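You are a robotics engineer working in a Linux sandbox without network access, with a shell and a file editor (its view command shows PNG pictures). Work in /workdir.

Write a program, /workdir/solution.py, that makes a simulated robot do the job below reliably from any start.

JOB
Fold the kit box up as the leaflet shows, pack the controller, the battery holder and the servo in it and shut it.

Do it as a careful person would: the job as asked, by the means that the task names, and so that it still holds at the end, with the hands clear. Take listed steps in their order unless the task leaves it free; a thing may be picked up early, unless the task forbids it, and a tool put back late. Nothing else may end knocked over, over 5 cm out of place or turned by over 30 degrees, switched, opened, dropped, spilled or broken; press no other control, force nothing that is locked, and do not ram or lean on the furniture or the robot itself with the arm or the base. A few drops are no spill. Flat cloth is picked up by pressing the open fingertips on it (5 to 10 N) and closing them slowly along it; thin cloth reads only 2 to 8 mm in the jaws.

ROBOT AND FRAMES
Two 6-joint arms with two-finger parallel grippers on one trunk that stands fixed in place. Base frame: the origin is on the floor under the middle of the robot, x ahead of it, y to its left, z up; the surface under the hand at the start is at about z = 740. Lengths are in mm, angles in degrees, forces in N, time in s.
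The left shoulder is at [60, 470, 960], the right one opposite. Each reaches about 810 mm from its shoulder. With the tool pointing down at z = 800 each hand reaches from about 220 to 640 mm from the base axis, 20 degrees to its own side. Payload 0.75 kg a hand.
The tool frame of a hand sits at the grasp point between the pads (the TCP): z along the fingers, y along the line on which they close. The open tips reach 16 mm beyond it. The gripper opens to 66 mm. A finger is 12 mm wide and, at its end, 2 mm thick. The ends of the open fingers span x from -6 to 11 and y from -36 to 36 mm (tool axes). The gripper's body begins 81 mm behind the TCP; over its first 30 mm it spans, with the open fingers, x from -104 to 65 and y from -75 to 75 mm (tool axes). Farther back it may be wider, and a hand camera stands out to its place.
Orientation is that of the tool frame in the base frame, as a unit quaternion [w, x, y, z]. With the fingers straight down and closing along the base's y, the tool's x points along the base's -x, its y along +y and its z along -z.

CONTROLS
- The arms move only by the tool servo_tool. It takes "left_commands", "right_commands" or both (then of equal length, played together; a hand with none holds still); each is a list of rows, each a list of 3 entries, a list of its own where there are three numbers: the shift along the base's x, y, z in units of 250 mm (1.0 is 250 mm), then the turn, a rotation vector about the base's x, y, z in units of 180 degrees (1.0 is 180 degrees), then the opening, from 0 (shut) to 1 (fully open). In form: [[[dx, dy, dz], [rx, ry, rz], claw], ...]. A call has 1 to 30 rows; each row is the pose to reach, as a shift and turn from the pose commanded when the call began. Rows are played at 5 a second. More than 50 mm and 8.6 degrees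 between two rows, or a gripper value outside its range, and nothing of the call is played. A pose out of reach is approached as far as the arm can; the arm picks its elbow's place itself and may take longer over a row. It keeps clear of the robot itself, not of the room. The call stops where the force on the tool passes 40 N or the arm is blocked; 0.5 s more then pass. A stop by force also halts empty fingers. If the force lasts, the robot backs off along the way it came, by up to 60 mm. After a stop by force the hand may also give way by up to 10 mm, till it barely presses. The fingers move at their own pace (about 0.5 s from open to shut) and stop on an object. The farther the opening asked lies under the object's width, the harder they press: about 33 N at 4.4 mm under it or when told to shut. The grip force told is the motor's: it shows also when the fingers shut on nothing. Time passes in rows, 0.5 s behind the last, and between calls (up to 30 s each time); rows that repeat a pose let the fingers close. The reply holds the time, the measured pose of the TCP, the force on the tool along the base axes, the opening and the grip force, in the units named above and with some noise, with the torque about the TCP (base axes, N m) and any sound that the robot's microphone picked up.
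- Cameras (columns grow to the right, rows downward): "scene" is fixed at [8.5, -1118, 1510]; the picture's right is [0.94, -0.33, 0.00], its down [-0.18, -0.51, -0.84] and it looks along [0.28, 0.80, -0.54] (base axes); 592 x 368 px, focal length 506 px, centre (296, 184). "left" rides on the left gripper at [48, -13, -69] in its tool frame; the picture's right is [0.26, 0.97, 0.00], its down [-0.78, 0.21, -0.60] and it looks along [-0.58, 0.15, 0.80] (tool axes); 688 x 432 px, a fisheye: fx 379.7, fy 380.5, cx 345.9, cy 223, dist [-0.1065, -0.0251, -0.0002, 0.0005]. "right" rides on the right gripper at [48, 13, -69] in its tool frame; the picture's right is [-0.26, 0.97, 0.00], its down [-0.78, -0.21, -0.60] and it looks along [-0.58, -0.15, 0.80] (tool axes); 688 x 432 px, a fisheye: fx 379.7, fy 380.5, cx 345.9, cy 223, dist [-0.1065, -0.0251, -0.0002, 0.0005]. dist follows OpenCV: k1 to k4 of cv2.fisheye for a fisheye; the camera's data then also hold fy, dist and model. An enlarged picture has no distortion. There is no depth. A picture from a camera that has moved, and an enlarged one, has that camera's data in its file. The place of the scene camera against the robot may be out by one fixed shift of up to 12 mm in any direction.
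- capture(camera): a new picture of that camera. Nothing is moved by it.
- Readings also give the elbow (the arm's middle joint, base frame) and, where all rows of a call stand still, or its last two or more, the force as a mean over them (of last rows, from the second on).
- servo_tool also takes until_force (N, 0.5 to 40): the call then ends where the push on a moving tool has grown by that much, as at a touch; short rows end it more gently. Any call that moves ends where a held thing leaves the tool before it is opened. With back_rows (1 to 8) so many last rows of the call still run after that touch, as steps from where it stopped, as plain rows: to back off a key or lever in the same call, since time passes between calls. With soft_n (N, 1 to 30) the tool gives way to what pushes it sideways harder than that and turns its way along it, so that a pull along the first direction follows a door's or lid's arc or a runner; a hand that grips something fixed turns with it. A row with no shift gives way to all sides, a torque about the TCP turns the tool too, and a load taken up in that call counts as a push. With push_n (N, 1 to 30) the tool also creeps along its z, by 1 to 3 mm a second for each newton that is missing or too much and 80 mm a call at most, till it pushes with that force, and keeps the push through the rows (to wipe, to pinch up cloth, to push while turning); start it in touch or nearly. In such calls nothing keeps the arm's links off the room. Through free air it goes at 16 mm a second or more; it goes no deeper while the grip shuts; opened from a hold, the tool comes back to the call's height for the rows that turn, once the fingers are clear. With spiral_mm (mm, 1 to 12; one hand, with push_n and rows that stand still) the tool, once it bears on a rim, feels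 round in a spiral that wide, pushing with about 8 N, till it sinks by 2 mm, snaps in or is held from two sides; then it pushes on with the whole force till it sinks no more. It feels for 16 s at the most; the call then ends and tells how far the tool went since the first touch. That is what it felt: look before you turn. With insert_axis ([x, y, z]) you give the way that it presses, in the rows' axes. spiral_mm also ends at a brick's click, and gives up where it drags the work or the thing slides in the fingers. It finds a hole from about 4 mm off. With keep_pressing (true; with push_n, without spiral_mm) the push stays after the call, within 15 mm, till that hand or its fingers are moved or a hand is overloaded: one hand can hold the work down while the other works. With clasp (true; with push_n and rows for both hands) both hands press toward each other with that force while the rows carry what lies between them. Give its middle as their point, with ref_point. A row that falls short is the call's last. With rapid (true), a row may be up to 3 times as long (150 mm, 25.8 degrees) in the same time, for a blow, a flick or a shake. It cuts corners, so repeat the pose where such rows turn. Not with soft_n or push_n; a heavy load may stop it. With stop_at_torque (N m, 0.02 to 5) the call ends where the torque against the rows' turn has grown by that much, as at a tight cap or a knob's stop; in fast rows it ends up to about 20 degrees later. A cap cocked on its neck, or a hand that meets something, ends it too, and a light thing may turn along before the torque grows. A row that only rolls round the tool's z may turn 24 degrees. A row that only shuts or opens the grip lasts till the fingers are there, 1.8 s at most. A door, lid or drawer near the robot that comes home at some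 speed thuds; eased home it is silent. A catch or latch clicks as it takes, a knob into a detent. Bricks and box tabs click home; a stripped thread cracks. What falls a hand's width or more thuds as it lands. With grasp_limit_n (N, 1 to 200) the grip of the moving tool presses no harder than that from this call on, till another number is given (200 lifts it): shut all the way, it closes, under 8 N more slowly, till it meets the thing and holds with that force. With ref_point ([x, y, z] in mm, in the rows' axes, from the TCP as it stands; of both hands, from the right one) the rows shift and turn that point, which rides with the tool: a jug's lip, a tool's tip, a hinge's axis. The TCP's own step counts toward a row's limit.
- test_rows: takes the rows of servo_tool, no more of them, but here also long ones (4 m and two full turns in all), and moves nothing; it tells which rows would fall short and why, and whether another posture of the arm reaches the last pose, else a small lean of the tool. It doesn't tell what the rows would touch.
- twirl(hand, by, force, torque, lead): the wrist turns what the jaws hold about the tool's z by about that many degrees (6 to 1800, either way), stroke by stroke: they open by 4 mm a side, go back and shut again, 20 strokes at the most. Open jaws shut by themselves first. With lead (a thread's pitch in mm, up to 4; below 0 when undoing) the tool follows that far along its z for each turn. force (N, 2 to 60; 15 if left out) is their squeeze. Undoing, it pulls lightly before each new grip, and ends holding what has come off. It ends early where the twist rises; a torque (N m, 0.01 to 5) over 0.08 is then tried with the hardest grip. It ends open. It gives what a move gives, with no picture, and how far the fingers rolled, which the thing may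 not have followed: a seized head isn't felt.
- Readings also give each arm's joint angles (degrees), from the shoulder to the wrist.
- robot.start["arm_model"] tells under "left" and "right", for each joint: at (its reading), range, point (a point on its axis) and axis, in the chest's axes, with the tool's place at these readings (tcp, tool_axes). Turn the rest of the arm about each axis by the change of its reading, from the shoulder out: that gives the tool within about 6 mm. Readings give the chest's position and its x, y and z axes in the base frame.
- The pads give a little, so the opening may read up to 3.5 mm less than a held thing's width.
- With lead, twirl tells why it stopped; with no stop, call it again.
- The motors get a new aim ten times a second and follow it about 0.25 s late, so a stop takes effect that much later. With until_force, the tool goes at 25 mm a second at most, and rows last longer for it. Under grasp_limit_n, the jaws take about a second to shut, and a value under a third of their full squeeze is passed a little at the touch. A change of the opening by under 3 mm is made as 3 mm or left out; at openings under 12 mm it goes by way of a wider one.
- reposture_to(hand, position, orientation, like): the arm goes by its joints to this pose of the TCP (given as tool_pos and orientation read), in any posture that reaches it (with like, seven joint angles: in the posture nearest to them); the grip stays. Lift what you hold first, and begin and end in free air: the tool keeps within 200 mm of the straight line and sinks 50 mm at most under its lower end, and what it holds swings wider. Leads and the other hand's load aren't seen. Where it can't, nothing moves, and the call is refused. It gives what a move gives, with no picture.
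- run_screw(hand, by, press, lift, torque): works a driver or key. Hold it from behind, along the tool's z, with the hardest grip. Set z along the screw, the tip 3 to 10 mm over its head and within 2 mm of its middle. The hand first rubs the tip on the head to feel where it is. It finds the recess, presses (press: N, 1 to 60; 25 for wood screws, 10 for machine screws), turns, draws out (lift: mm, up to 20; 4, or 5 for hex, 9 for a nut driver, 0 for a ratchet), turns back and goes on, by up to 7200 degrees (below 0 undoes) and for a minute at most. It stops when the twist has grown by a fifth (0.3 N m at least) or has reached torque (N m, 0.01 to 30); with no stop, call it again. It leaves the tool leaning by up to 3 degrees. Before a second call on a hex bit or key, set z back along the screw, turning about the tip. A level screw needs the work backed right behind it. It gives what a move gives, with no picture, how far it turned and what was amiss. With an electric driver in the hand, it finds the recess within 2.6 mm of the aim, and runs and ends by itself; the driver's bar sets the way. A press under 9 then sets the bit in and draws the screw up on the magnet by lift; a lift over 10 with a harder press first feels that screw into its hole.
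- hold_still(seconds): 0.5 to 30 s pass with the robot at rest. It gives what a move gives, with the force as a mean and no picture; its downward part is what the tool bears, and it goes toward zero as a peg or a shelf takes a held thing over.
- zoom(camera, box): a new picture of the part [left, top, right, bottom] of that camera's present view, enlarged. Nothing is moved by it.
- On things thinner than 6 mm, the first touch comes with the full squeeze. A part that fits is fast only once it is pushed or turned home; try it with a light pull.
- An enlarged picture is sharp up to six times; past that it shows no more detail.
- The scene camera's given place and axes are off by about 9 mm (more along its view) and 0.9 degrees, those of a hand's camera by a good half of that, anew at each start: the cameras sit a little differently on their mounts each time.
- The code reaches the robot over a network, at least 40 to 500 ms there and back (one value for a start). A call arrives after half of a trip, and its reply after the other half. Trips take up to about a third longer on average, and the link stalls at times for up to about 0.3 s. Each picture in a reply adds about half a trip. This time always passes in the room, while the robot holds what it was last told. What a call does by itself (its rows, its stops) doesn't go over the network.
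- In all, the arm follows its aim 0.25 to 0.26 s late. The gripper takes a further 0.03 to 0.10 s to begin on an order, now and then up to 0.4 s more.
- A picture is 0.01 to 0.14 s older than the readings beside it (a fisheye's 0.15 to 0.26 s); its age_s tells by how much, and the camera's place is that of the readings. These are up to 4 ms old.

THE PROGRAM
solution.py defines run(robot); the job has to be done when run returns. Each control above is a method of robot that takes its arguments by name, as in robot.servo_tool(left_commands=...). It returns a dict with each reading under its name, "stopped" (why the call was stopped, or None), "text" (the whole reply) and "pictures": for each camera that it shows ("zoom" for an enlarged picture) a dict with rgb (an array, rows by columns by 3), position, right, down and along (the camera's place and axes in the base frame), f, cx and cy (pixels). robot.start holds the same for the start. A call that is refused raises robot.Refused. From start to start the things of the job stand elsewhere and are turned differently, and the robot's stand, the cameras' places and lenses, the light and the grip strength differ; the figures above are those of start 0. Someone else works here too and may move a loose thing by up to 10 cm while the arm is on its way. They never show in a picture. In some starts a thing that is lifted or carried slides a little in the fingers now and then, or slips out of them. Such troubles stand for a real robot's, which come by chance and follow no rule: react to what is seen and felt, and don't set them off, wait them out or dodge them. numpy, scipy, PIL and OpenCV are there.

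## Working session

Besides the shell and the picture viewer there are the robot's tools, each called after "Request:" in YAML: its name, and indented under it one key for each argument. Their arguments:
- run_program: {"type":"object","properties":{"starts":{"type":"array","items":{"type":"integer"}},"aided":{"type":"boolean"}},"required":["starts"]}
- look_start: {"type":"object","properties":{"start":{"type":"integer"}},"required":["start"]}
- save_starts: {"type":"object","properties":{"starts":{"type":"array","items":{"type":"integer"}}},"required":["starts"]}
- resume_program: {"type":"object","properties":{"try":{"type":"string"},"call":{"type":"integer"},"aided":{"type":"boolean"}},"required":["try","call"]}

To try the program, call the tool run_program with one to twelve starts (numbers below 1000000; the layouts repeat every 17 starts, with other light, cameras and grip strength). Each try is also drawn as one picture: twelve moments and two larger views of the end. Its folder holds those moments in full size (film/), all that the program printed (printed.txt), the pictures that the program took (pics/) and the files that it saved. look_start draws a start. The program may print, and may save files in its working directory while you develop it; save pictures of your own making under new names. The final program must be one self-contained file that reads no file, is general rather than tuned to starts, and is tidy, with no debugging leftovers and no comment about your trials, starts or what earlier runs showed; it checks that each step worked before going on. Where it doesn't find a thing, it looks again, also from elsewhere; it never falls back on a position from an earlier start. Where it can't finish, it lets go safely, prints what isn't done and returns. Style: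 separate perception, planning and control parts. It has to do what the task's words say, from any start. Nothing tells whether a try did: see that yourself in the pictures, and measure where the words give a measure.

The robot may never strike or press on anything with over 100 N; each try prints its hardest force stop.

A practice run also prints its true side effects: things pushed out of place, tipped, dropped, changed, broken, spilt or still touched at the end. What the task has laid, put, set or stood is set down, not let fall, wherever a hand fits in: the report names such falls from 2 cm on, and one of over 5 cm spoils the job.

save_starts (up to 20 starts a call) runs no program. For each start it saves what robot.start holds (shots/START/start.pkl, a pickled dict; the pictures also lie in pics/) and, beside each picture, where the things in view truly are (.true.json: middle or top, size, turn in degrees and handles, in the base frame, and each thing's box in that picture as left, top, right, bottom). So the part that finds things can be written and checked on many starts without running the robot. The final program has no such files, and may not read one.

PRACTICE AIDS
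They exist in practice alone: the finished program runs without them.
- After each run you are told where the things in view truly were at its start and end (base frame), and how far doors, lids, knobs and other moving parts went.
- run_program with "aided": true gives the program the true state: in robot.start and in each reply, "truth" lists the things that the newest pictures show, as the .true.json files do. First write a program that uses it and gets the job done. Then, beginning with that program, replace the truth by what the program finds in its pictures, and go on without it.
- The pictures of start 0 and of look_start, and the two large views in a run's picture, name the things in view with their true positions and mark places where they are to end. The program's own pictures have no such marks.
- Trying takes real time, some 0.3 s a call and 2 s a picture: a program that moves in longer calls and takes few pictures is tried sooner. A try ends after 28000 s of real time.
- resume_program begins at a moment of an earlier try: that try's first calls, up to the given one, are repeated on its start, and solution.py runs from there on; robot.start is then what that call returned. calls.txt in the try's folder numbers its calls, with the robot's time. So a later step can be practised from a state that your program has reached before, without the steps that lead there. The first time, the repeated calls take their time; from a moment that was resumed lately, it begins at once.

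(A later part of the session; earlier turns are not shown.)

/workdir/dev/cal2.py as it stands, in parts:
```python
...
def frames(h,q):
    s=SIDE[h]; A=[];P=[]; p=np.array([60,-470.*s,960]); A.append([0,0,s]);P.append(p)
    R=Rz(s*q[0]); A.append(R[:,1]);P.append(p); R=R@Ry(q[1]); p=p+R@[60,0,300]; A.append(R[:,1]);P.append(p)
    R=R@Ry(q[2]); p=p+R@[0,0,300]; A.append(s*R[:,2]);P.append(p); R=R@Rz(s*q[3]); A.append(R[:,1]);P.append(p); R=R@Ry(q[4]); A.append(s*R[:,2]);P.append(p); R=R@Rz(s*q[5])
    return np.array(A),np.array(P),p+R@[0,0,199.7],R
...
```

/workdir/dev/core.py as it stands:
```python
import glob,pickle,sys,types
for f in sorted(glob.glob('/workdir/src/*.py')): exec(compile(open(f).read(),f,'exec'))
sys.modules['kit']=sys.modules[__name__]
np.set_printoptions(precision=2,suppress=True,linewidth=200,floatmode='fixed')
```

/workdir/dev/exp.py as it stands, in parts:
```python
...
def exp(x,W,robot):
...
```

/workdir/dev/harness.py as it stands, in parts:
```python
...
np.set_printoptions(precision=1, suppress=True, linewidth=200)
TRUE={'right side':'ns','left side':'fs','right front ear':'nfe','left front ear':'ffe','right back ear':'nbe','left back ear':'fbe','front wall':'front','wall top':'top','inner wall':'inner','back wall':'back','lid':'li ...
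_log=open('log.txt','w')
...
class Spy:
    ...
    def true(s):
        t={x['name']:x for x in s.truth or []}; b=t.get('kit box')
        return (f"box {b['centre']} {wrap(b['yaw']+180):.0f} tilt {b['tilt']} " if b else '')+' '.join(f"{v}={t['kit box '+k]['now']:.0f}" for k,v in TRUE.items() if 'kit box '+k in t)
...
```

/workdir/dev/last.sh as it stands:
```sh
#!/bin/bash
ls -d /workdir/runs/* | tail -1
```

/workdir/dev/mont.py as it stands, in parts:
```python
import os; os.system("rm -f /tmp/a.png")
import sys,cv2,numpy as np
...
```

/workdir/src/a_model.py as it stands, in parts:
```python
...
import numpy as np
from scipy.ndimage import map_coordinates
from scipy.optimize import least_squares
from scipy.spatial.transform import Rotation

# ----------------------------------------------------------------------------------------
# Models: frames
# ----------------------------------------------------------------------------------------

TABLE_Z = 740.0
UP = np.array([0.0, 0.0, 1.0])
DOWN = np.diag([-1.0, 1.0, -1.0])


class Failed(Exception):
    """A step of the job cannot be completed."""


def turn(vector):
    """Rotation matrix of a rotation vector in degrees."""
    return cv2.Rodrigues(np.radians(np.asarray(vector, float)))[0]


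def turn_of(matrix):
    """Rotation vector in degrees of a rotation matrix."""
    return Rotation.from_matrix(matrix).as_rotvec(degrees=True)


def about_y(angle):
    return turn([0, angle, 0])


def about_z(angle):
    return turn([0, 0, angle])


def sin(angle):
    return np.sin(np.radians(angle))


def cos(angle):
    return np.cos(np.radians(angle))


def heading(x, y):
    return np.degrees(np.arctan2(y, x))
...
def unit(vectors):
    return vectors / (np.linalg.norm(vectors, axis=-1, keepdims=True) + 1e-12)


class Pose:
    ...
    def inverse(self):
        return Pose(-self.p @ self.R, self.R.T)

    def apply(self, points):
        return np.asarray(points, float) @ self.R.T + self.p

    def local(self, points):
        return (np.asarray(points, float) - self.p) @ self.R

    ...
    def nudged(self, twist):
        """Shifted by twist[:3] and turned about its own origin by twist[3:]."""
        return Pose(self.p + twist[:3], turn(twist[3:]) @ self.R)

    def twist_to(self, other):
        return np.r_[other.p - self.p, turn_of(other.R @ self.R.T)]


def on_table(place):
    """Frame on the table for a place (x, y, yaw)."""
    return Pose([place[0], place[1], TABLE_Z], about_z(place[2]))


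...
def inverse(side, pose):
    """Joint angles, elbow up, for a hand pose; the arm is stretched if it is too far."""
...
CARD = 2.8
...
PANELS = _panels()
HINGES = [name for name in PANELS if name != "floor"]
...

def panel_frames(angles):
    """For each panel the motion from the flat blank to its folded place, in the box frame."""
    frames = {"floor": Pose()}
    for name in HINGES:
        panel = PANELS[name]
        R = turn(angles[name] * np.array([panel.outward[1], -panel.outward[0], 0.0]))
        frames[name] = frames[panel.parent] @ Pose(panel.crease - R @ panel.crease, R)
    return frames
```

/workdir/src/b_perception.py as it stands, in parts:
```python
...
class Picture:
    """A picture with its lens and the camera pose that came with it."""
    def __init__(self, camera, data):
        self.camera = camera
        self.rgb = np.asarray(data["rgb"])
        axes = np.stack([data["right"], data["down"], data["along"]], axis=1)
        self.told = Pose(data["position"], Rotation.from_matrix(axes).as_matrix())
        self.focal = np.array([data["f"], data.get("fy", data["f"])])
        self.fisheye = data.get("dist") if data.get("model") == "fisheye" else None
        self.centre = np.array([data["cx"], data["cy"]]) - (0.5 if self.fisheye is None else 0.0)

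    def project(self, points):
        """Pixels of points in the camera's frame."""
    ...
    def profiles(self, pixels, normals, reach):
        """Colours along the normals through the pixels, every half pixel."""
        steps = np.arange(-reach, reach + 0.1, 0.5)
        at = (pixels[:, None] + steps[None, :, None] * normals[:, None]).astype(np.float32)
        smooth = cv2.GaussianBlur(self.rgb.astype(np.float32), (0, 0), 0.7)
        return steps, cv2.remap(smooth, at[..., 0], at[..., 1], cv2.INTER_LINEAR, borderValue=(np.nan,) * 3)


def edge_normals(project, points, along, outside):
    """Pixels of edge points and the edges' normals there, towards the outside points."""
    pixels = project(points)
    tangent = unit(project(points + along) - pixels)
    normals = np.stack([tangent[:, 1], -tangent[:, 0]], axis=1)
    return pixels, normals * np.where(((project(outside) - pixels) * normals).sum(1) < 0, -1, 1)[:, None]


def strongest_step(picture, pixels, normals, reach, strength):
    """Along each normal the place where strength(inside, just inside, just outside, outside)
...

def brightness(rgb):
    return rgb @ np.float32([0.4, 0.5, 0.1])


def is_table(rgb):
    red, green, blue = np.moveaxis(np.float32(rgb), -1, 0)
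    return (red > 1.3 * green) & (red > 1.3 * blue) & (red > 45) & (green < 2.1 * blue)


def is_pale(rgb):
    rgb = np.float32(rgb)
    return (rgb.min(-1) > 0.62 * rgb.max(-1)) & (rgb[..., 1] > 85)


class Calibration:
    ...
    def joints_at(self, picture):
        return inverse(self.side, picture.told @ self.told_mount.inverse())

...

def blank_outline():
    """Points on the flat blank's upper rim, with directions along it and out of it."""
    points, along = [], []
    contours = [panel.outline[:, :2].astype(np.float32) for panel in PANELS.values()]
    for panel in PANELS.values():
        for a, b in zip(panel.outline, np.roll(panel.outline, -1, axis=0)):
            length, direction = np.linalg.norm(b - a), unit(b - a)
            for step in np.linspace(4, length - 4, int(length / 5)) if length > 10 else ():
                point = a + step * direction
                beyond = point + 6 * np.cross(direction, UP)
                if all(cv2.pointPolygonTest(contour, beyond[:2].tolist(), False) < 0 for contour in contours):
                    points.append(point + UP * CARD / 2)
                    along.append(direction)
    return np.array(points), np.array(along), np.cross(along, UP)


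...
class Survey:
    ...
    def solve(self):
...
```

Request:
resume_program:
  try: "017_start7"
  call: 17
  aided: true

```text
start 7: the program ran to its end; ended at 455 s after 53 calls; force stops 0; side effects: kit box is still touched; picture: runs/022_start7/film.png
truly, at the start (base frame, mm): kit box middle [351.0, -104.0, 741.0], turned 157.0 degrees; controller middle [344.0, 179.0, 750.0], turned 138.0 degrees; kit box inside top [351.0, -106.0, 743.0], turned 157.0 degrees; battery holder middle [517.0, 268.0, 750.0], turned -95.0 degrees; servo middle [356.0, 290.0, 750.0], turned -73.0 degrees; kit box right side middle [244.0, -58.0, 741.0], turned to 0.0 degrees (shut 90.0, open 0.0); kit box right front ear middle [289.0, 45.0, 741.0], turned to -0.0 degrees (shut 90.0, open 0.0); kit box front wall middle [396.0, -1.0, 741.0], turned to -0.0 degrees (shut 90.0, open 0.0); kit box right back ear middle [200.0, -160.0, 741.0], turned to 0.0 degrees (shut 90.0, open 0.0); kit box wall top middle [407.0, 25.0, 741.0], turned to -0.0 degrees (shut 90.0, open 0.0); kit box back wall middle [307.0, -207.0, 741.0], turned to -0.0 degrees (shut 90.0, open 0.0); kit box inner wall middle [419.0, 51.0, 741.0], turned to -0.0 degrees (shut 90.0, open 0.0); kit box left side middle [459.0, -151.0, 741.0], turned to 0.0 degrees (shut 90.0, open 0.0); kit box left front ear middle [503.0, -47.0, 741.0], turned to -0.0 degrees (shut 90.0, open 0.0); kit box left back ear middle [414.0, -253.0, 741.0], turned to 0.0 degrees (shut 90.0, open 0.0); kit box right lid wing middle [165.0, -266.0, 741.0], turned to 0.0 degrees (shut 90.0, open 0.0)
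truly, at the end (base frame, mm): kit box middle [348.0, -104.0, 741.0], turned 155.0 degrees; controller middle [344.0, 179.0, 750.0], turned 138.0 degrees; kit box inside top [347.0, -105.0, 743.0], turned 155.0 degrees; battery holder middle [517.0, 268.0, 750.0], turned -95.0 degrees; servo middle [356.0, 290.0, 750.0], turned -73.0 degrees; kit box left side middle [438.0, -145.0, 766.0], turned to 72.9 degrees (shut 90.0, open 0.0); kit box front wall middle [395.0, -2.0, 742.0], turned to 0.4 degrees (shut 90.0, open 0.0); kit box wall top middle [407.0, 25.0, 742.0], turned to -0.0 degrees (shut 90.0, open 0.0); kit box left front ear middle [485.0, -42.0, 766.0], turned to -0.0 degrees (shut 90.0, open 0.0); kit box inner wall middle [418.0, 51.0, 742.0], turned to -0.0 degrees (shut 90.0, open 0.0); kit box left back ear middle [391.0, -246.0, 766.0], turned to 0.4 degrees (shut 90.0, open 0.0); kit box right front ear middle [288.0, 47.0, 742.0], turned to 0.6 degrees (shut 90.0, open 0.0); kit box back wall middle [301.0, -206.0, 741.0], turned to 0.0 degrees (shut 90.0, open 0.0); kit box right side middle [241.0, -55.0, 741.0], turned to 0.0 degrees (shut 90.0, open 0.0); kit box left lid wing middle [353.0, -351.0, 742.0], turned to 0.1 degrees (shut 90.0, open 0.0); leaflet middle [640.0, -38.0, 873.0], turned -81.0 degrees
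truly, parts that move: kit box right side turns from 90 (shut) to 0 (open) degrees: 0 at the start, 0 to 0 on the way, 0 at the end; kit box right front ear turns from 90 (shut) to 0 (open) degrees: -0 at the start, -0 to 1 on the way, 0.6 at the end; kit box front wall turns from 90 (shut) to 0 (open) degrees: -0 at the start, -0 to 1 on the way, 0.4 at the end; kit box right back ear turns from 90 (shut) to 0 (open) degrees: 0 at the start, 0 to 0.1 on the way, 0 at the end; kit box wall top turns from 90 (shut) to 0 (open) degrees: -0 at the start, -0 to -0 on the way, -0 at the end; kit box back wall turns from 90 (shut) to 0 (open) degrees: -0 at the start, -0 to -0 on the way, 0 at the end; kit box inner wall turns from 90 (shut) to 0 (open) degrees: -0 at the start, -0 to -0 on the way, -0 at the end; kit box left side turns from 90 (shut) to 0 (open) degrees: 0 at the start, -0.1 to 123.5 on the way, 72.9 at the end
```

```bash
cd /workdir; d=$(sh dev/last.sh); grep box $d/log.txt
```

```text
close box [350.0, -103.0, 742.0] -23 tilt 0 ns=0 fs=-0 nfe=0 ffe=0
roll box [350.0, -103.0, 742.0] -23 tilt 0 ns=0 fs=43 nfe=0 ffe=0
off box [350.0, -103.0, 741.0] -23 tilt 0 ns=0 fs=23 nfe=1 ffe=0
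under box [350.0, -103.0, 741.0] -23 tilt 0 ns=0 fs=23 nfe=1 ffe=0
top box [350.0, -103.0, 741.0] -23 tilt 0 ns=0 fs=121 nfe=1 ffe=
held 0 box [350.0, -103.0, 741.0] -23 tilt 0 ns=0 fs=121 nfe=1 ffe=
back box [350.0, -103.0, 741.0] -23 tilt 0 ns=0 fs=62 nfe=1 ffe=0
top box [350.0, -103.0, 741.0] -23 tilt 0 ns=0 fs=122 nfe=1 ffe=
held 1 box [349.0, -104.0, 741.0] -24 tilt 0 ns=0 fs=122 nfe=1 ffe=
back box [349.0, -104.0, 741.0] -24 tilt 0 ns=0 fs=72 nfe=1 ffe=0
top box [349.0, -104.0, 741.0] -24 tilt 0 ns=0 fs=124 nfe=1 ffe=
held 1 box [349.0, -104.0, 741.0] -24 tilt 0 ns=0 fs=122 nfe=1 ffe=
back box [349.0, -104.0, 741.0] -24 tilt 0 ns=0 fs=73 nfe=1 ffe=-
top box [349.0, -104.0, 741.0] -24 tilt 0 ns=0 fs=123 nfe=1 ffe=
held 2 box [349.0, -104.0, 741.0] -24 tilt 0 ns=0 fs=120 nfe=1 ffe=
back box [349.0, -104.0, 741.0] -24 tilt 0 ns=0 fs=73 nfe=1 ffe=-
top box [349.0, -104.0, 741.0] -24 tilt 0 ns=0 fs=122 nfe=1 ffe=
held 4 box [348.0, -104.0, 741.0] -24 tilt 0 ns=0 fs=118 nfe=1 ffe=
back box [348.0, -104.0, 741.0] -24 tilt 0 ns=0 fs=73 nfe=1 ffe=-
later box [348.0, -104.0, 741.0] -25 tilt 0 ns=0 fs=73 nfe=1 ffe=-
later box [348.0, -104.0, 741.0] -25 tilt 0 ns=0 fs=73 nfe=1 ffe=-
later box [348.0, -104.0, 741.0] -25 tilt 0 ns=0 fs=73 nfe=1 ffe=-
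later box [348.0, -104.0, 741.0] -25 tilt 0 ns=0 fs=73 nfe=1 ffe=-
```

```bash
cd /workdir
python3 -c "
import json,glob,numpy as np
for s in range(17):
    T={}
    for f in glob.glob(f'shots/{s}/pics/*.true.json'):
        for t in json.load(open(f))['things']: T[t['name']]=t
    o=f'{s} box {T[\"kit box\"][\"centre\"][:2]} {(T[\"kit box\"][\"yaw\"]+360)%360-180:.0f} '
    if 'leaflet' in T:
        l=T['leaflet']; a=np.radians(l['yaw']); d=np.array([np.cos(a),np.sin(a)]); n=np.array([-d[1],d[0]]); c=np.array(l['centre'][:2])-n*l['size'][1]/2
        o+=f'leaf {(c-210*d).round()} {(c+210*d).round()} '
    o+=' '.join(f'{k[0]}{T[k][\"centre\"][:2]}{T[k][\"yaw\"]:.0f}' for k in ('controller','battery holder','servo') if k in T)
    print(o.replace('.0',''))
"
```

```text
0 box [347, -101] 34 c[559, 183]-108 b[430, 149]51 s[293, 199]78
1 box [337, -179] -25 c[532, 182]60 b[333, 274]-169 s[388, 103]131
2 box [347, 2] -31 c[461, 247]-81 b[335, 374]77 s[294, 249]-82
3 box [393, -185] -27 c[292, 254]-154 b[555, 142]69 s[345, 71]154
4 box [364, -172] 34 c[549, 128]94 b[304, 231]-88 s[428, 54]-2
5 box [400, -238] -29 c[506, -9]-158 b[338, 175]-144 s[453, 95]-124
6 box [341, -151] -19 c[565, 149]47 b[375, 138]76 s[282, 304]141
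7 box [351, -104] -23 c[344, 179]138 b[517, 268]-95 s[356, 290]-73
8 box [362, -173] -33 c[447, 92]21 b[294, 80]-84 s[460, 180]-112
9 box [403, -67] -31 c[574, 138]-57 b[306, 254]123 s[540, 282]123
10 box [354, 13] -17 c[519, 284]-27 b[499, 377]14 s[282, 243]-48
11 box [368, -283] -22 c[323, 152]-121 b[471, 68]7 s[306, -27]-60
12 box [299, -87] -5 c[420, 188]-179 b[296, 191]136 s[334, 306]135
13 box [450, -150] 8 c[568, 126]-56 b[332, 142]161 s[419, 123]102
14 box [388, -5] -18 c[630, 164]20 b[434, 233]-120 s[321, 323]115
15 box [326, -215] 28 leaf [550. -21.] [ 630. -434.] c[482, 69]-122 b[319, 242]-173 s[372, 62]-17
16 box [343, -264] -18 c[502, -17]-128 b[334, 173]164 s[388, 7]-43
```

```bash
cd /workdir && cp -r src /tmp/src_old && python3 - <<'E'
s=open('src/b_perception.py').read()
i=s.index('def blank_outline')
open('src/b_perception.py','w').write(s[:i].rstrip()+'\n')
open('src/b_tracking.py','w').write('''

# ----------------------------------------------------------------------------------------
# Perception: the box, found by fitting the rims of its panels to the edges of the card
# ----------------------------------------------------------------------------------------

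class CardEdges:
    """The places in a picture where pale card ends in a brown cut or against the table."""

    TURN_WEIGHT = 25.0

    def __init__(self, picture):
        blue = picture.smooth[..., 2]
        rows, columns = np.nonzero(cv2.Canny(blue.astype(np.uint8), 40, 60, L2gradient=True))
        slope = np.gradient(cv2.GaussianBlur(blue, (0, 0), 1.0))
        normals = -unit(np.stack([slope[1][rows, columns], slope[0][rows, columns]], axis=1))

        def off_card(inside, near, far, outside):
            def warm(colour):
                ratio = (colour + 1) / (inside + 1)
                return (ratio[..., 2] < 0.75) & (ratio[..., 0] > 1.2 * ratio[..., 2])
            return (near - far)[..., 2] * is_pale(inside) * (warm(far) | warm(outside))

        pixels, peak = strongest_step(picture, np.stack([columns, rows], axis=1), normals, 1.5, off_card)
        self.pixels, self.normals = pixels[peak > 18], normals[peak > 18]
        self.tree = cKDTree(np.hstack([self.pixels, self.TURN_WEIGHT * self.normals]))

    def nearest(self, pixels, normals):
        """For each pixel the nearest like edge: how far along the normal, and how far in all."""
        if not len(self.pixels):
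            return np.zeros(len(pixels)), np.full(len(pixels), np.inf)
        index = self.tree.query(np.hstack([pixels, self.TURN_WEIGHT * normals]))[1]
        step = self.pixels[index] - pixels
        across = (step * normals).sum(1)
        beside = np.maximum(np.linalg.norm(step - across[:, None] * normals, axis=1) - 4, 0)
        alike = (self.normals[index] * normals).sum(1) > 0.85
        return across, np.where(alike, np.hypot(across, beside), np.inf)


class Rims:
    """Points along the outlines of all panels, and which of them a camera can make out."""

    CORNER = np.array([-160, -360])

    def __init__(self):
        self.map = np.full((580, 320), -1, np.int32)
        loops = [(k, panel.outline) for k, panel in enumerate(PANELS.values())]
        for k, outline in loops:
            cv2.fillPoly(self.map, [np.rint(outline[:, :2] - self.CORNER).astype(np.int32)], k)
        samples = [(k, a + unit(b - a) * step, unit(b - a))
                   for k, outline in loops for a, b in zip(outline, np.roll(outline, -1, axis=0))
                   for length in [np.linalg.norm(b - a)] if length > 10
                   for step in np.linspace(4, length - 4, int(length / 5))]
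        self.panel, self.points, self.along = map(np.array, zip(*samples))
        self.outward = np.cross(self.along, UP)
        self.cut = self.panel_at(self.points + 1.6 * self.outward) < 0
        self.moved_by = np.array([[hinge in chain_of(name) for hinge in HINGES] for name in PANELS])[self.panel]

    def panel_at(self, points):
        cell = np.rint(points[:, :2] - self.CORNER).clip(0, np.array(self.map.shape[::-1]) - 1).astype(int)
        return self.map[cell[:, 1], cell[:, 0]]

    def first_card(self, frames, eye, points):
        """How far beyond each point the ray from the eye first meets a panel."""
        distance = np.linalg.norm(points - eye, axis=1)
        nearest = np.full(len(points), np.inf)
        for k, frame in enumerate(frames.values()):
            origin, rays = frame.local(eye), (points - eye) @ frame.R / distance[:, None]
            length = (CARD / 2 - origin[2]) / (rays[:, 2] + 1e-9)
            hit = (length > 0) & (self.panel_at(origin + length[:, None] * rays) == k)
            nearest = np.where(hit, np.minimum(nearest, length), nearest)
        return nearest - distance

    def seen_from(self, eye, frames):
        """Indices, places, directions along and out of the rim points that show from the eye."""
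        R = np.array([frame.R for frame in frames.values()])[self.panel]
        points, along, outward = (np.einsum("nij,nj->ni", R, v) for v in (self.points, self.along, self.outward))
        points += np.array([frame.p for frame in frames.values()])[self.panel]
        back = unit(eye - points)
        facing = (back * R[:, :, 2]).sum(1)
        points += R[:, :, 2] * np.sign(facing)[:, None] * CARD / 2
        before_table = np.isinf(self.first_card(frames, eye, points + 4 * outward))
        shows_cut = self.cut & ((back * outward).sum(1) > 0.25)
        index = np.nonzero((self.first_card(frames, eye, points) > -1) & (np.abs(facing) > 0.06)
                           & (before_table | shows_cut))[0]
        return index, points[index], along[index], outward[index]


RIMS = Rims()
Sighting = namedtuple("Sighting", "camera angles information support count")


class BoxFit:
    """Fits the camera's pose in the box frame and the hinge angles to one picture."""

    def __init__(self, picture):
        self.picture, self.edges = picture, CardEdges(picture)
        open_view = is_pale(picture.smooth) | is_table(picture.smooth)
        self.clear = cv2.blur(open_view.astype(np.float32), (21, 21), borderType=cv2.BORDER_CONSTANT) > 0.55

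    def match(self, camera, angles):
        """The rim points in clear view, with their distances to the picture's edges."""
        index, points, along, outward = RIMS.seen_from(camera.p, panel_frames(angles))
        pixels, normals = edge_normals(lambda at: self.picture.project(camera.local(at)), points, along, points + outward)
        keep = value_at(self.clear, pixels)
        return index[keep], points[keep], pixels[keep], normals[keep], *self.edges.nearest(pixels[keep], normals[keep])

    def agreement(self, camera, angles, tolerance, hinge=None):
        """Rim points that lie on an edge, less half of those that do not."""
        index, *_, distance = self.match(camera, angles)
        if hinge:
            distance = distance[RIMS.moved_by[index, HINGES.index(hinge)]]
        return (1.5 * np.exp(-(distance / tolerance) ** 2) - 0.5).sum()

    def refine(self, camera, angles, prior, scales):
        """Robust Gauss-Newton steps; the prior is (camera, angles, information matrix)."""
        for scale in scales:
            index, points, pixels, normals, across, distance = self.match(camera, angles)
            slope = np.stack([((self.picture.project(camera.local(points + step)) - pixels) * normals).sum(1)
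                              for step in 0.1 * np.eye(3)], axis=1) * 10
            pivots, axes = hinge_lines(panel_frames(angles))
            swing = (np.cross(axes, points[:, None] - pivots) * slope[:, None]).sum(2) * RIMS.moved_by[index]
            J = np.hstack([-slope, -np.radians(np.cross(points - camera.p, slope)), np.radians(swing)])
            noise = 1.0 + (1.0 + 2.0 * ~RIMS.cut[index]) * np.linalg.norm(slope, axis=1) * 0.5
            weight = 1 / (1 + (distance / scale) ** 2) ** 2 / (noise**2 + scale**2 / 4)
            information = J.T @ (J * weight[:, None])
            astray = np.r_[prior[0].twist_to(camera), [angles[name] - prior[1][name] for name in HINGES]]
            step = np.linalg.solve(information + prior[2], J.T @ (weight * across) - prior[2] @ astray)
            camera, angles = camera.nudged(step[:6]), {name: angles[name] + by for name, by in zip(HINGES, step[6:])}
        on_edge = distance < 1.0 + 1.2 * np.linalg.norm(slope, axis=1)
        return Sighting(camera, angles, information, on_edge.sum() / max(len(index), 1), int(on_edge.sum()))

    def sight(self, camera, covariance, angles, doubts):
        """The best fit near a guess, given its covariance and each hinge angle's doubt."""
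        prior = (camera, angles, np.linalg.inv(block_diag(covariance, np.diag([doubts[name] ** 2 for name in HINGES]))))
        rough = self.refine(camera, angles, prior, (30, 20, 12, 8))
        camera, angles = rough.camera, dict(rough.angles)
        for name in HINGES:
            if doubts[name] > 4:
                tried = [angles[name], *(prior[1][name] + np.arange(-2.5 * doubts[name], 2.5 * doubts[name], 3.0))]
                angles[name] = max(tried, key=lambda angle: self.agreement(camera, {**angles, name: angle}, 5, name)
                                   - ((angle - prior[1][name]) / doubts[name]) ** 2)
        return self.refine(camera, angles, prior, (8, 5, 3, 2, 2))
''')
s=open('src/b_perception.py').read()
s=s.replace('''        self.rgb = np.asarray(data["rgb"])
''','''        self.smooth = cv2.GaussianBlur(np.asarray(data["rgb"], np.float32), (0, 0), 0.7)
''').replace('''        smooth = cv2.GaussianBlur(self.rgb.astype(np.float32), (0, 0), 0.7)
        return steps, cv2.remap(smooth,''','''        return steps, cv2.remap(self.smooth,''').replace('''def brightness(rgb):''','''def value_at(mask, pixels):
    """A mask's values at the pixels; False outside of it."""
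    cell = np.rint(pixels + 1).clip(0, np.array(mask.shape[::-1]) + 1).astype(int)
    return np.pad(mask, 1)[cell[..., 1], cell[..., 0]]


def brightness(rgb):''')
open('src/b_perception.py','w').write(s)
s=open('src/a_model.py').read()
s=s.replace('from scipy.ndimage import map_coordinates\n','from scipy.linalg import block_diag\n').replace('from scipy.spatial.transform','from scipy.spatial import cKDTree\nfrom scipy.spatial.transform')
s=s.replace('''        R = turn(angles[name] * np.array([panel.outward[1], -panel.outward[0], 0.0]))''','''        R = turn(angles[name] * fold_axis(name))''').replace('''def panel_frames(angles):''','''def fold_axis(name):
    outward = PANELS[name].outward
    return np.array([outward[1], -outward[0], 0.0])


def chain_of(name):
    """A panel and all that lie between it and the floor."""
    return [] if name == "floor" else [name] + chain_of(PANELS[name].parent)


def panel_frames(angles):''')
s+='''

def hinge_lines(frames):
    """A point on each crease and its axis, in the box frame."""
    return (np.array([frames[name].apply(PANELS[name].crease) for name in HINGES]),
            np.array([frames[name].R @ fold_axis(name) for name in HINGES]))
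'''
open('src/a_model.py','w').write(s)
E
cat > dev/v1.py <<'E'
from core import *
import time
exec(open('/workdir/dev/harness.py').read().split('_log=')[0])
class X: pass
class Spy: pass
x=pickle.load(open('../runs/017_start7/state_setup.pkl','rb'.strip()))[1] if 'Survey' in globals() else None
E
cat > dev/v1.py <<'E'
from core import *
import time
class X: pass
class Spy: pass
class Survey: pass
x=pickle.load(open('../runs/017_start7/state_setup.pkl','rb'))[1]
P=pickle.load(open('../runs/021_start7/pics.pkl','rb'))
def tname(n): return 'kit box '+{'front':'front wall','top':'wall top','inner':'inner wall','back':'back wall','flap':'lid flap'}.get(n,n.replace('far','left').replace('near','right').replace('wing','lid wing'))
out=[]
rng=np.random.default_rng(0)
for n,c,p,tr in P:
    T={t['name']:t for t in tr}; true={h:T[tname(h)]['now'] if tname(h) in T else 0. for h in HINGES}
    t0=time.time(); pic=Picture(c,p); cal=x.cal[c]; cam=on_table(x.place+rng.normal(0,[4,4,1.5])).inverse()@cal.camera(cal.joints_at(pic))
    d={h:0.5 for h in HINGES}; d['far side']=10; d['far front ear']=d['far back ear']=10
    F=BoxFit(pic); t1=time.time(); S=F.sight(cam,np.diag([6,6,1.5,.4,.4,2.])**2,{h:true[h]+rng.normal(0,d[h]) *(d[h]>1) for h in HINGES},d)
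    B=cal.camera(cal.joints_at(pic))@S.camera.inverse(); sd=np.sqrt(np.diag(np.linalg.inv(S.information+np.diag(1/np.r_[6,6,1.5,.4,.4,2,list(d.values())]**2))))
    print(n,'%.2f %.2f'%(t1-t0,time.time()-t1),B.p,turn_of(B.R),S.count,round(S.support,2),[(round(true[h]),round(S.angles[h],1),round(sd[6+HINGES.index(h)],1)) for h in HINGES if d[h]>1].__repr__().replace('np.float64',''))
    im=p['rgb'][...,::-1].copy()
    for q in F.edges.pixels: im[int(np.clip(q[1]+.5,0,431)),int(np.clip(q[0]+.5,0,687))]=(255,255,0)
    m=F.match(S.camera,S.angles)
    for q,dd in zip(m[2],m[5]): cv2.circle(im,tuple(np.rint(q).astype(int)),2,(0,200,0) if dd<3 else (255,0,255),-1)
    out.append(im)
cv2.imwrite('/tmp/a.png',np.vstack([np.hstack([out[i],out[j]]) for i,j in((2,4),(7,9),(12,18))]))
E
cd dev && python3 v1.py
```

```text
Traceback (most recent call last):
  File "/workdir/dev/v1.py", line 6, in <module>
    x=pickle.load(open('../runs/017_start7/state_setup.pkl','rb'))[1]
      ~~~~~~~~~~~^^^^^^^^^^^^^^^^^^^^^^^^^^^^^^^^^^^^^^^^^^^^^^^^^
AttributeError: Can't get attribute 'X' on <module 'core' from '/workdir/dev/core.py'>
```

View /tmp/a.png

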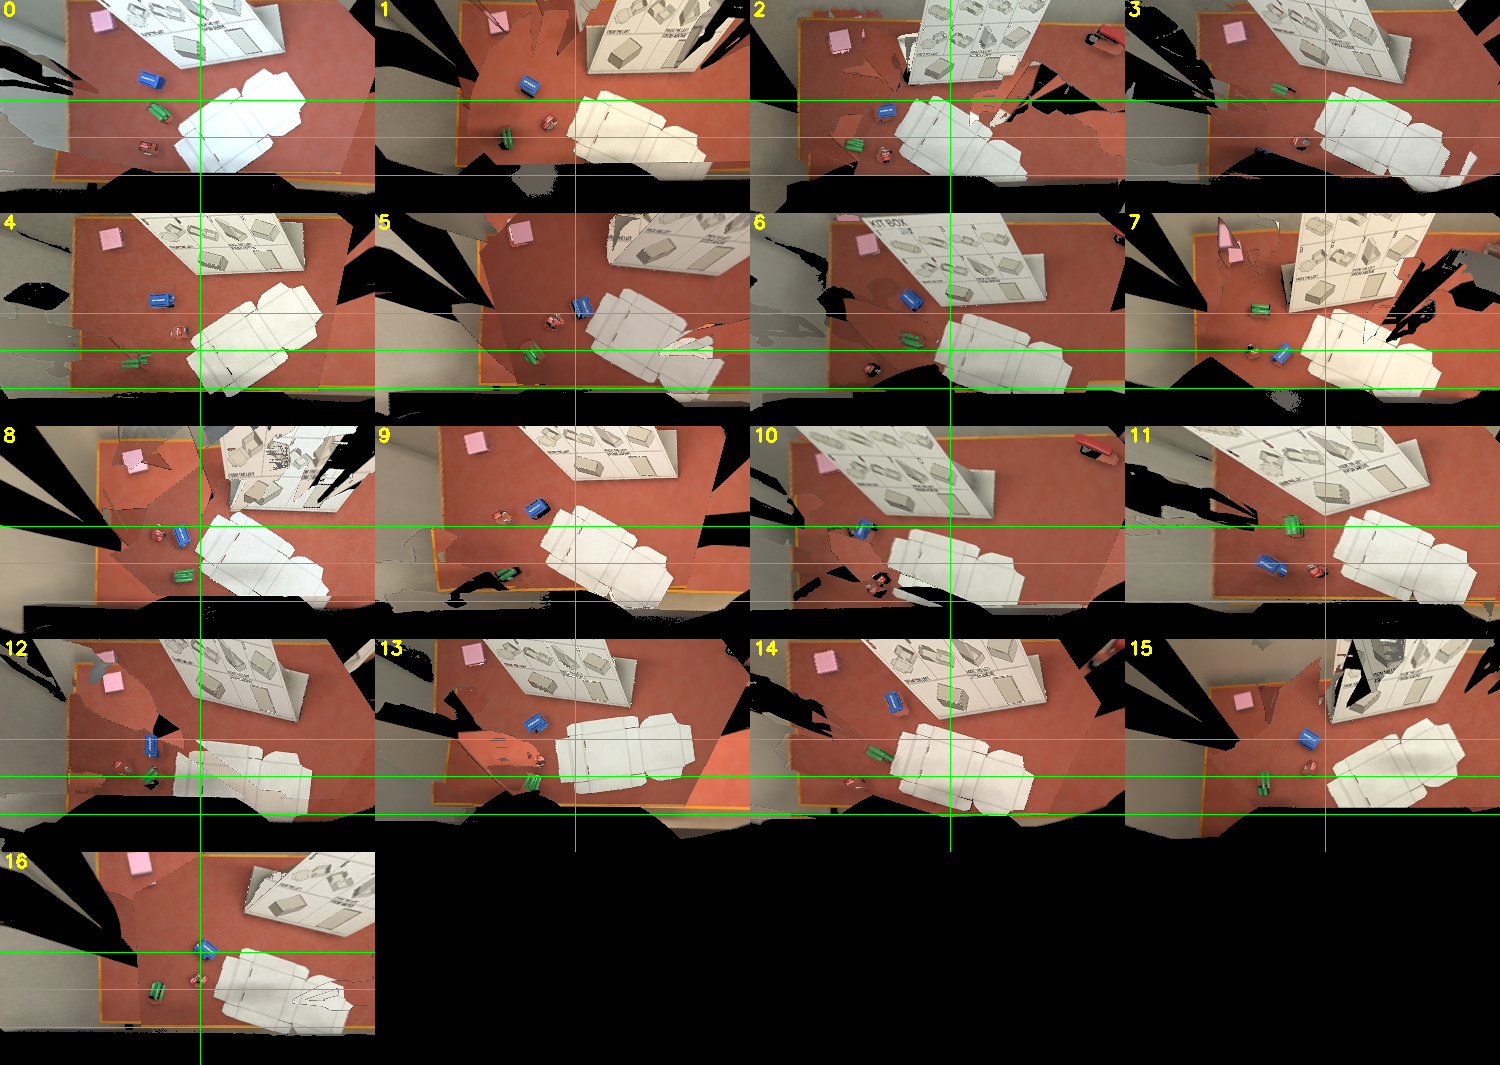

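```bash
cd /workdir/dev && echo "import os; os.system('rm -f /tmp/a.png')" >> core.py && sed -i 's/^class Survey: pass/class Survey: pass\nimport core; core.X=X; core.Spy=Spy; core.Survey=Survey; _S=core.Sighting; core.Sighting=namedtuple("Sighting","a b c")/; s/^P=pickle/core.Sighting=_S; P=pickle/' v1.py && python3 v1.py
```

```text
21 0.08 0.37 [ 347.45 -102.32  740.26] [  0.04   0.00 -23.67] 48 0.96 [(0, (-6.2), (6.4)), (0, (-5.1), (9.8)), (0, (-1.9), (3.4))]
24 0.08 0.31 [ 342.54 -103.37  739.95] [  0.01   0.01 -22.41] 22 0.44 [(43, (38.8), (4.7)), (0, (-9.2), (10.0)), (-1, (-4.1), (3.3))]
27 0.04 0.22 [ 342.48 -100.69  740.64] [  0.16  -0.00 -24.29] 56 0.82 [(23, (24.4), (3.1)), (0, (1.6), (1.8)), (0, (2.3), (3.8))]
29 0.07 0.28 [ 342.06 -102.07  740.02] [  0.04  -0.04 -24.10] 108 0.92 [(23, (23.0), (2.0)), (0, (0.2), (1.1)), (0, (17.7), (10.0))]
31 0.06 0.20 [ 344.82 -103.52  741.37] [  0.25   0.01 -24.31] 103 0.94 [(61, (59.6), (1.0)), (0, (1.1), (0.7)), (0, (20.3), (10.0))]
33 0.04 0.20 [ 346.71 -100.01  740.08] [  0.10  -0.03 -24.20] 107 0.92 [(28, (27.5), (1.9)), (0, (0.6), (1.1)), (0, (1.9), (10.0))]
35 0.05 0.22 [ 343.48 -102.24  741.00] [  0.25   0.09 -24.31] 78 0.96 [(88, (84.8), (1.0)), (0, (-0.7), (10.0)), (0, (2.3), (10.0))]
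37 0.06 0.22 [347.55 -99.80 739.62] [  0.00  -0.06 -24.39] 106 0.92 [(43, (42.1), (1.3)), (0, (0.3), (0.9)), (0, (-10.1), (10.0))]
39 0.06 0.22 [ 343.91 -103.30  740.68] [  0.15  -0.03 -24.24] 168 0.99 [(117, (115.9), (0.6)), (0, (-0.6), (0.6)), (0, (-0.8), (10.0))]
41 0.05 0.20 [ 345.92 -103.67  740.41] [  0.22  -0.21 -24.58] 104 0.93 [(59, (58.3), (0.9)), (0, (0.9), (0.7)), (0, (18.5), (10.0))]
43 0.05 0.20 [ 344.32 -104.10  741.19] [  0.30  -0.15 -24.36] 159 0.96 [(137, (138.2), (0.8)), (-4, (-3.0), (0.7)), (-4, (-11.1), (8.3))]
45 0.05 0.20 [ 347.29 -101.44  739.99] [  0.09  -0.05 -24.54] 102 0.93 [(70, (70.2), (0.8)), (-1, (-0.3), (0.6)), (-1, (-5.5), (10.0))]
47 0.05 0.22 [ 344.02 -103.56  740.40] [  0.12  -0.11 -24.18] 145 0.99 [(142, (142.5), (0.9)), (-15, (-12.3), (0.8)), (-15, (-7.9), (8.8))]
49 0.06 0.21 [ 346.48 -103.90  740.13] [  0.14  -0.12 -24.56] 87 0.73 [(76, (77.1), (0.9)), (-4, (-14.6), (7.4)), (-4, (7.6), (10.0))]
51 0.05 0.22 [ 344.13 -104.15  740.60] [  0.18  -0.03 -24.15] 127 0.93 [(147, (148.2), (1.3)), (-28, (-26.5), (1.9)), (-28, (-40.2), (10.0))]
53 0.06 0.19 [ 347.53 -103.00  740.54] [  0.08   0.05 -23.89] 92 0.9 [(82, (84.0), (0.9)), (-13, (-12.6), (0.7)), (-13, (-19.0), (10.0))]
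55 0.04 0.30 [ 343.84 -104.24  740.41] [  0.13  -0.09 -24.16] 125 0.93 [(150, (150.1), (1.4)), (-37, (-32.4), (1.7)), (-37, (-42.1), (10.0))]
58 0.07 0.22 [ 348.34 -104.62  739.70] [ -0.05  -0.28 -24.14] 154 0.93 [(97, (98.1), (0.7)), (-45, (-44.9), (1.2)), (-45, (-33.2), (10.0))]
60 0.06 0.37 [ 346.20 -102.97  740.72] [  0.09  -0.02 -24.05] 151 0.92 [(96, (97.9), (0.7)), (-45, (-45.9), (1.2)), (-45, (-48.1), (10.0))]
```

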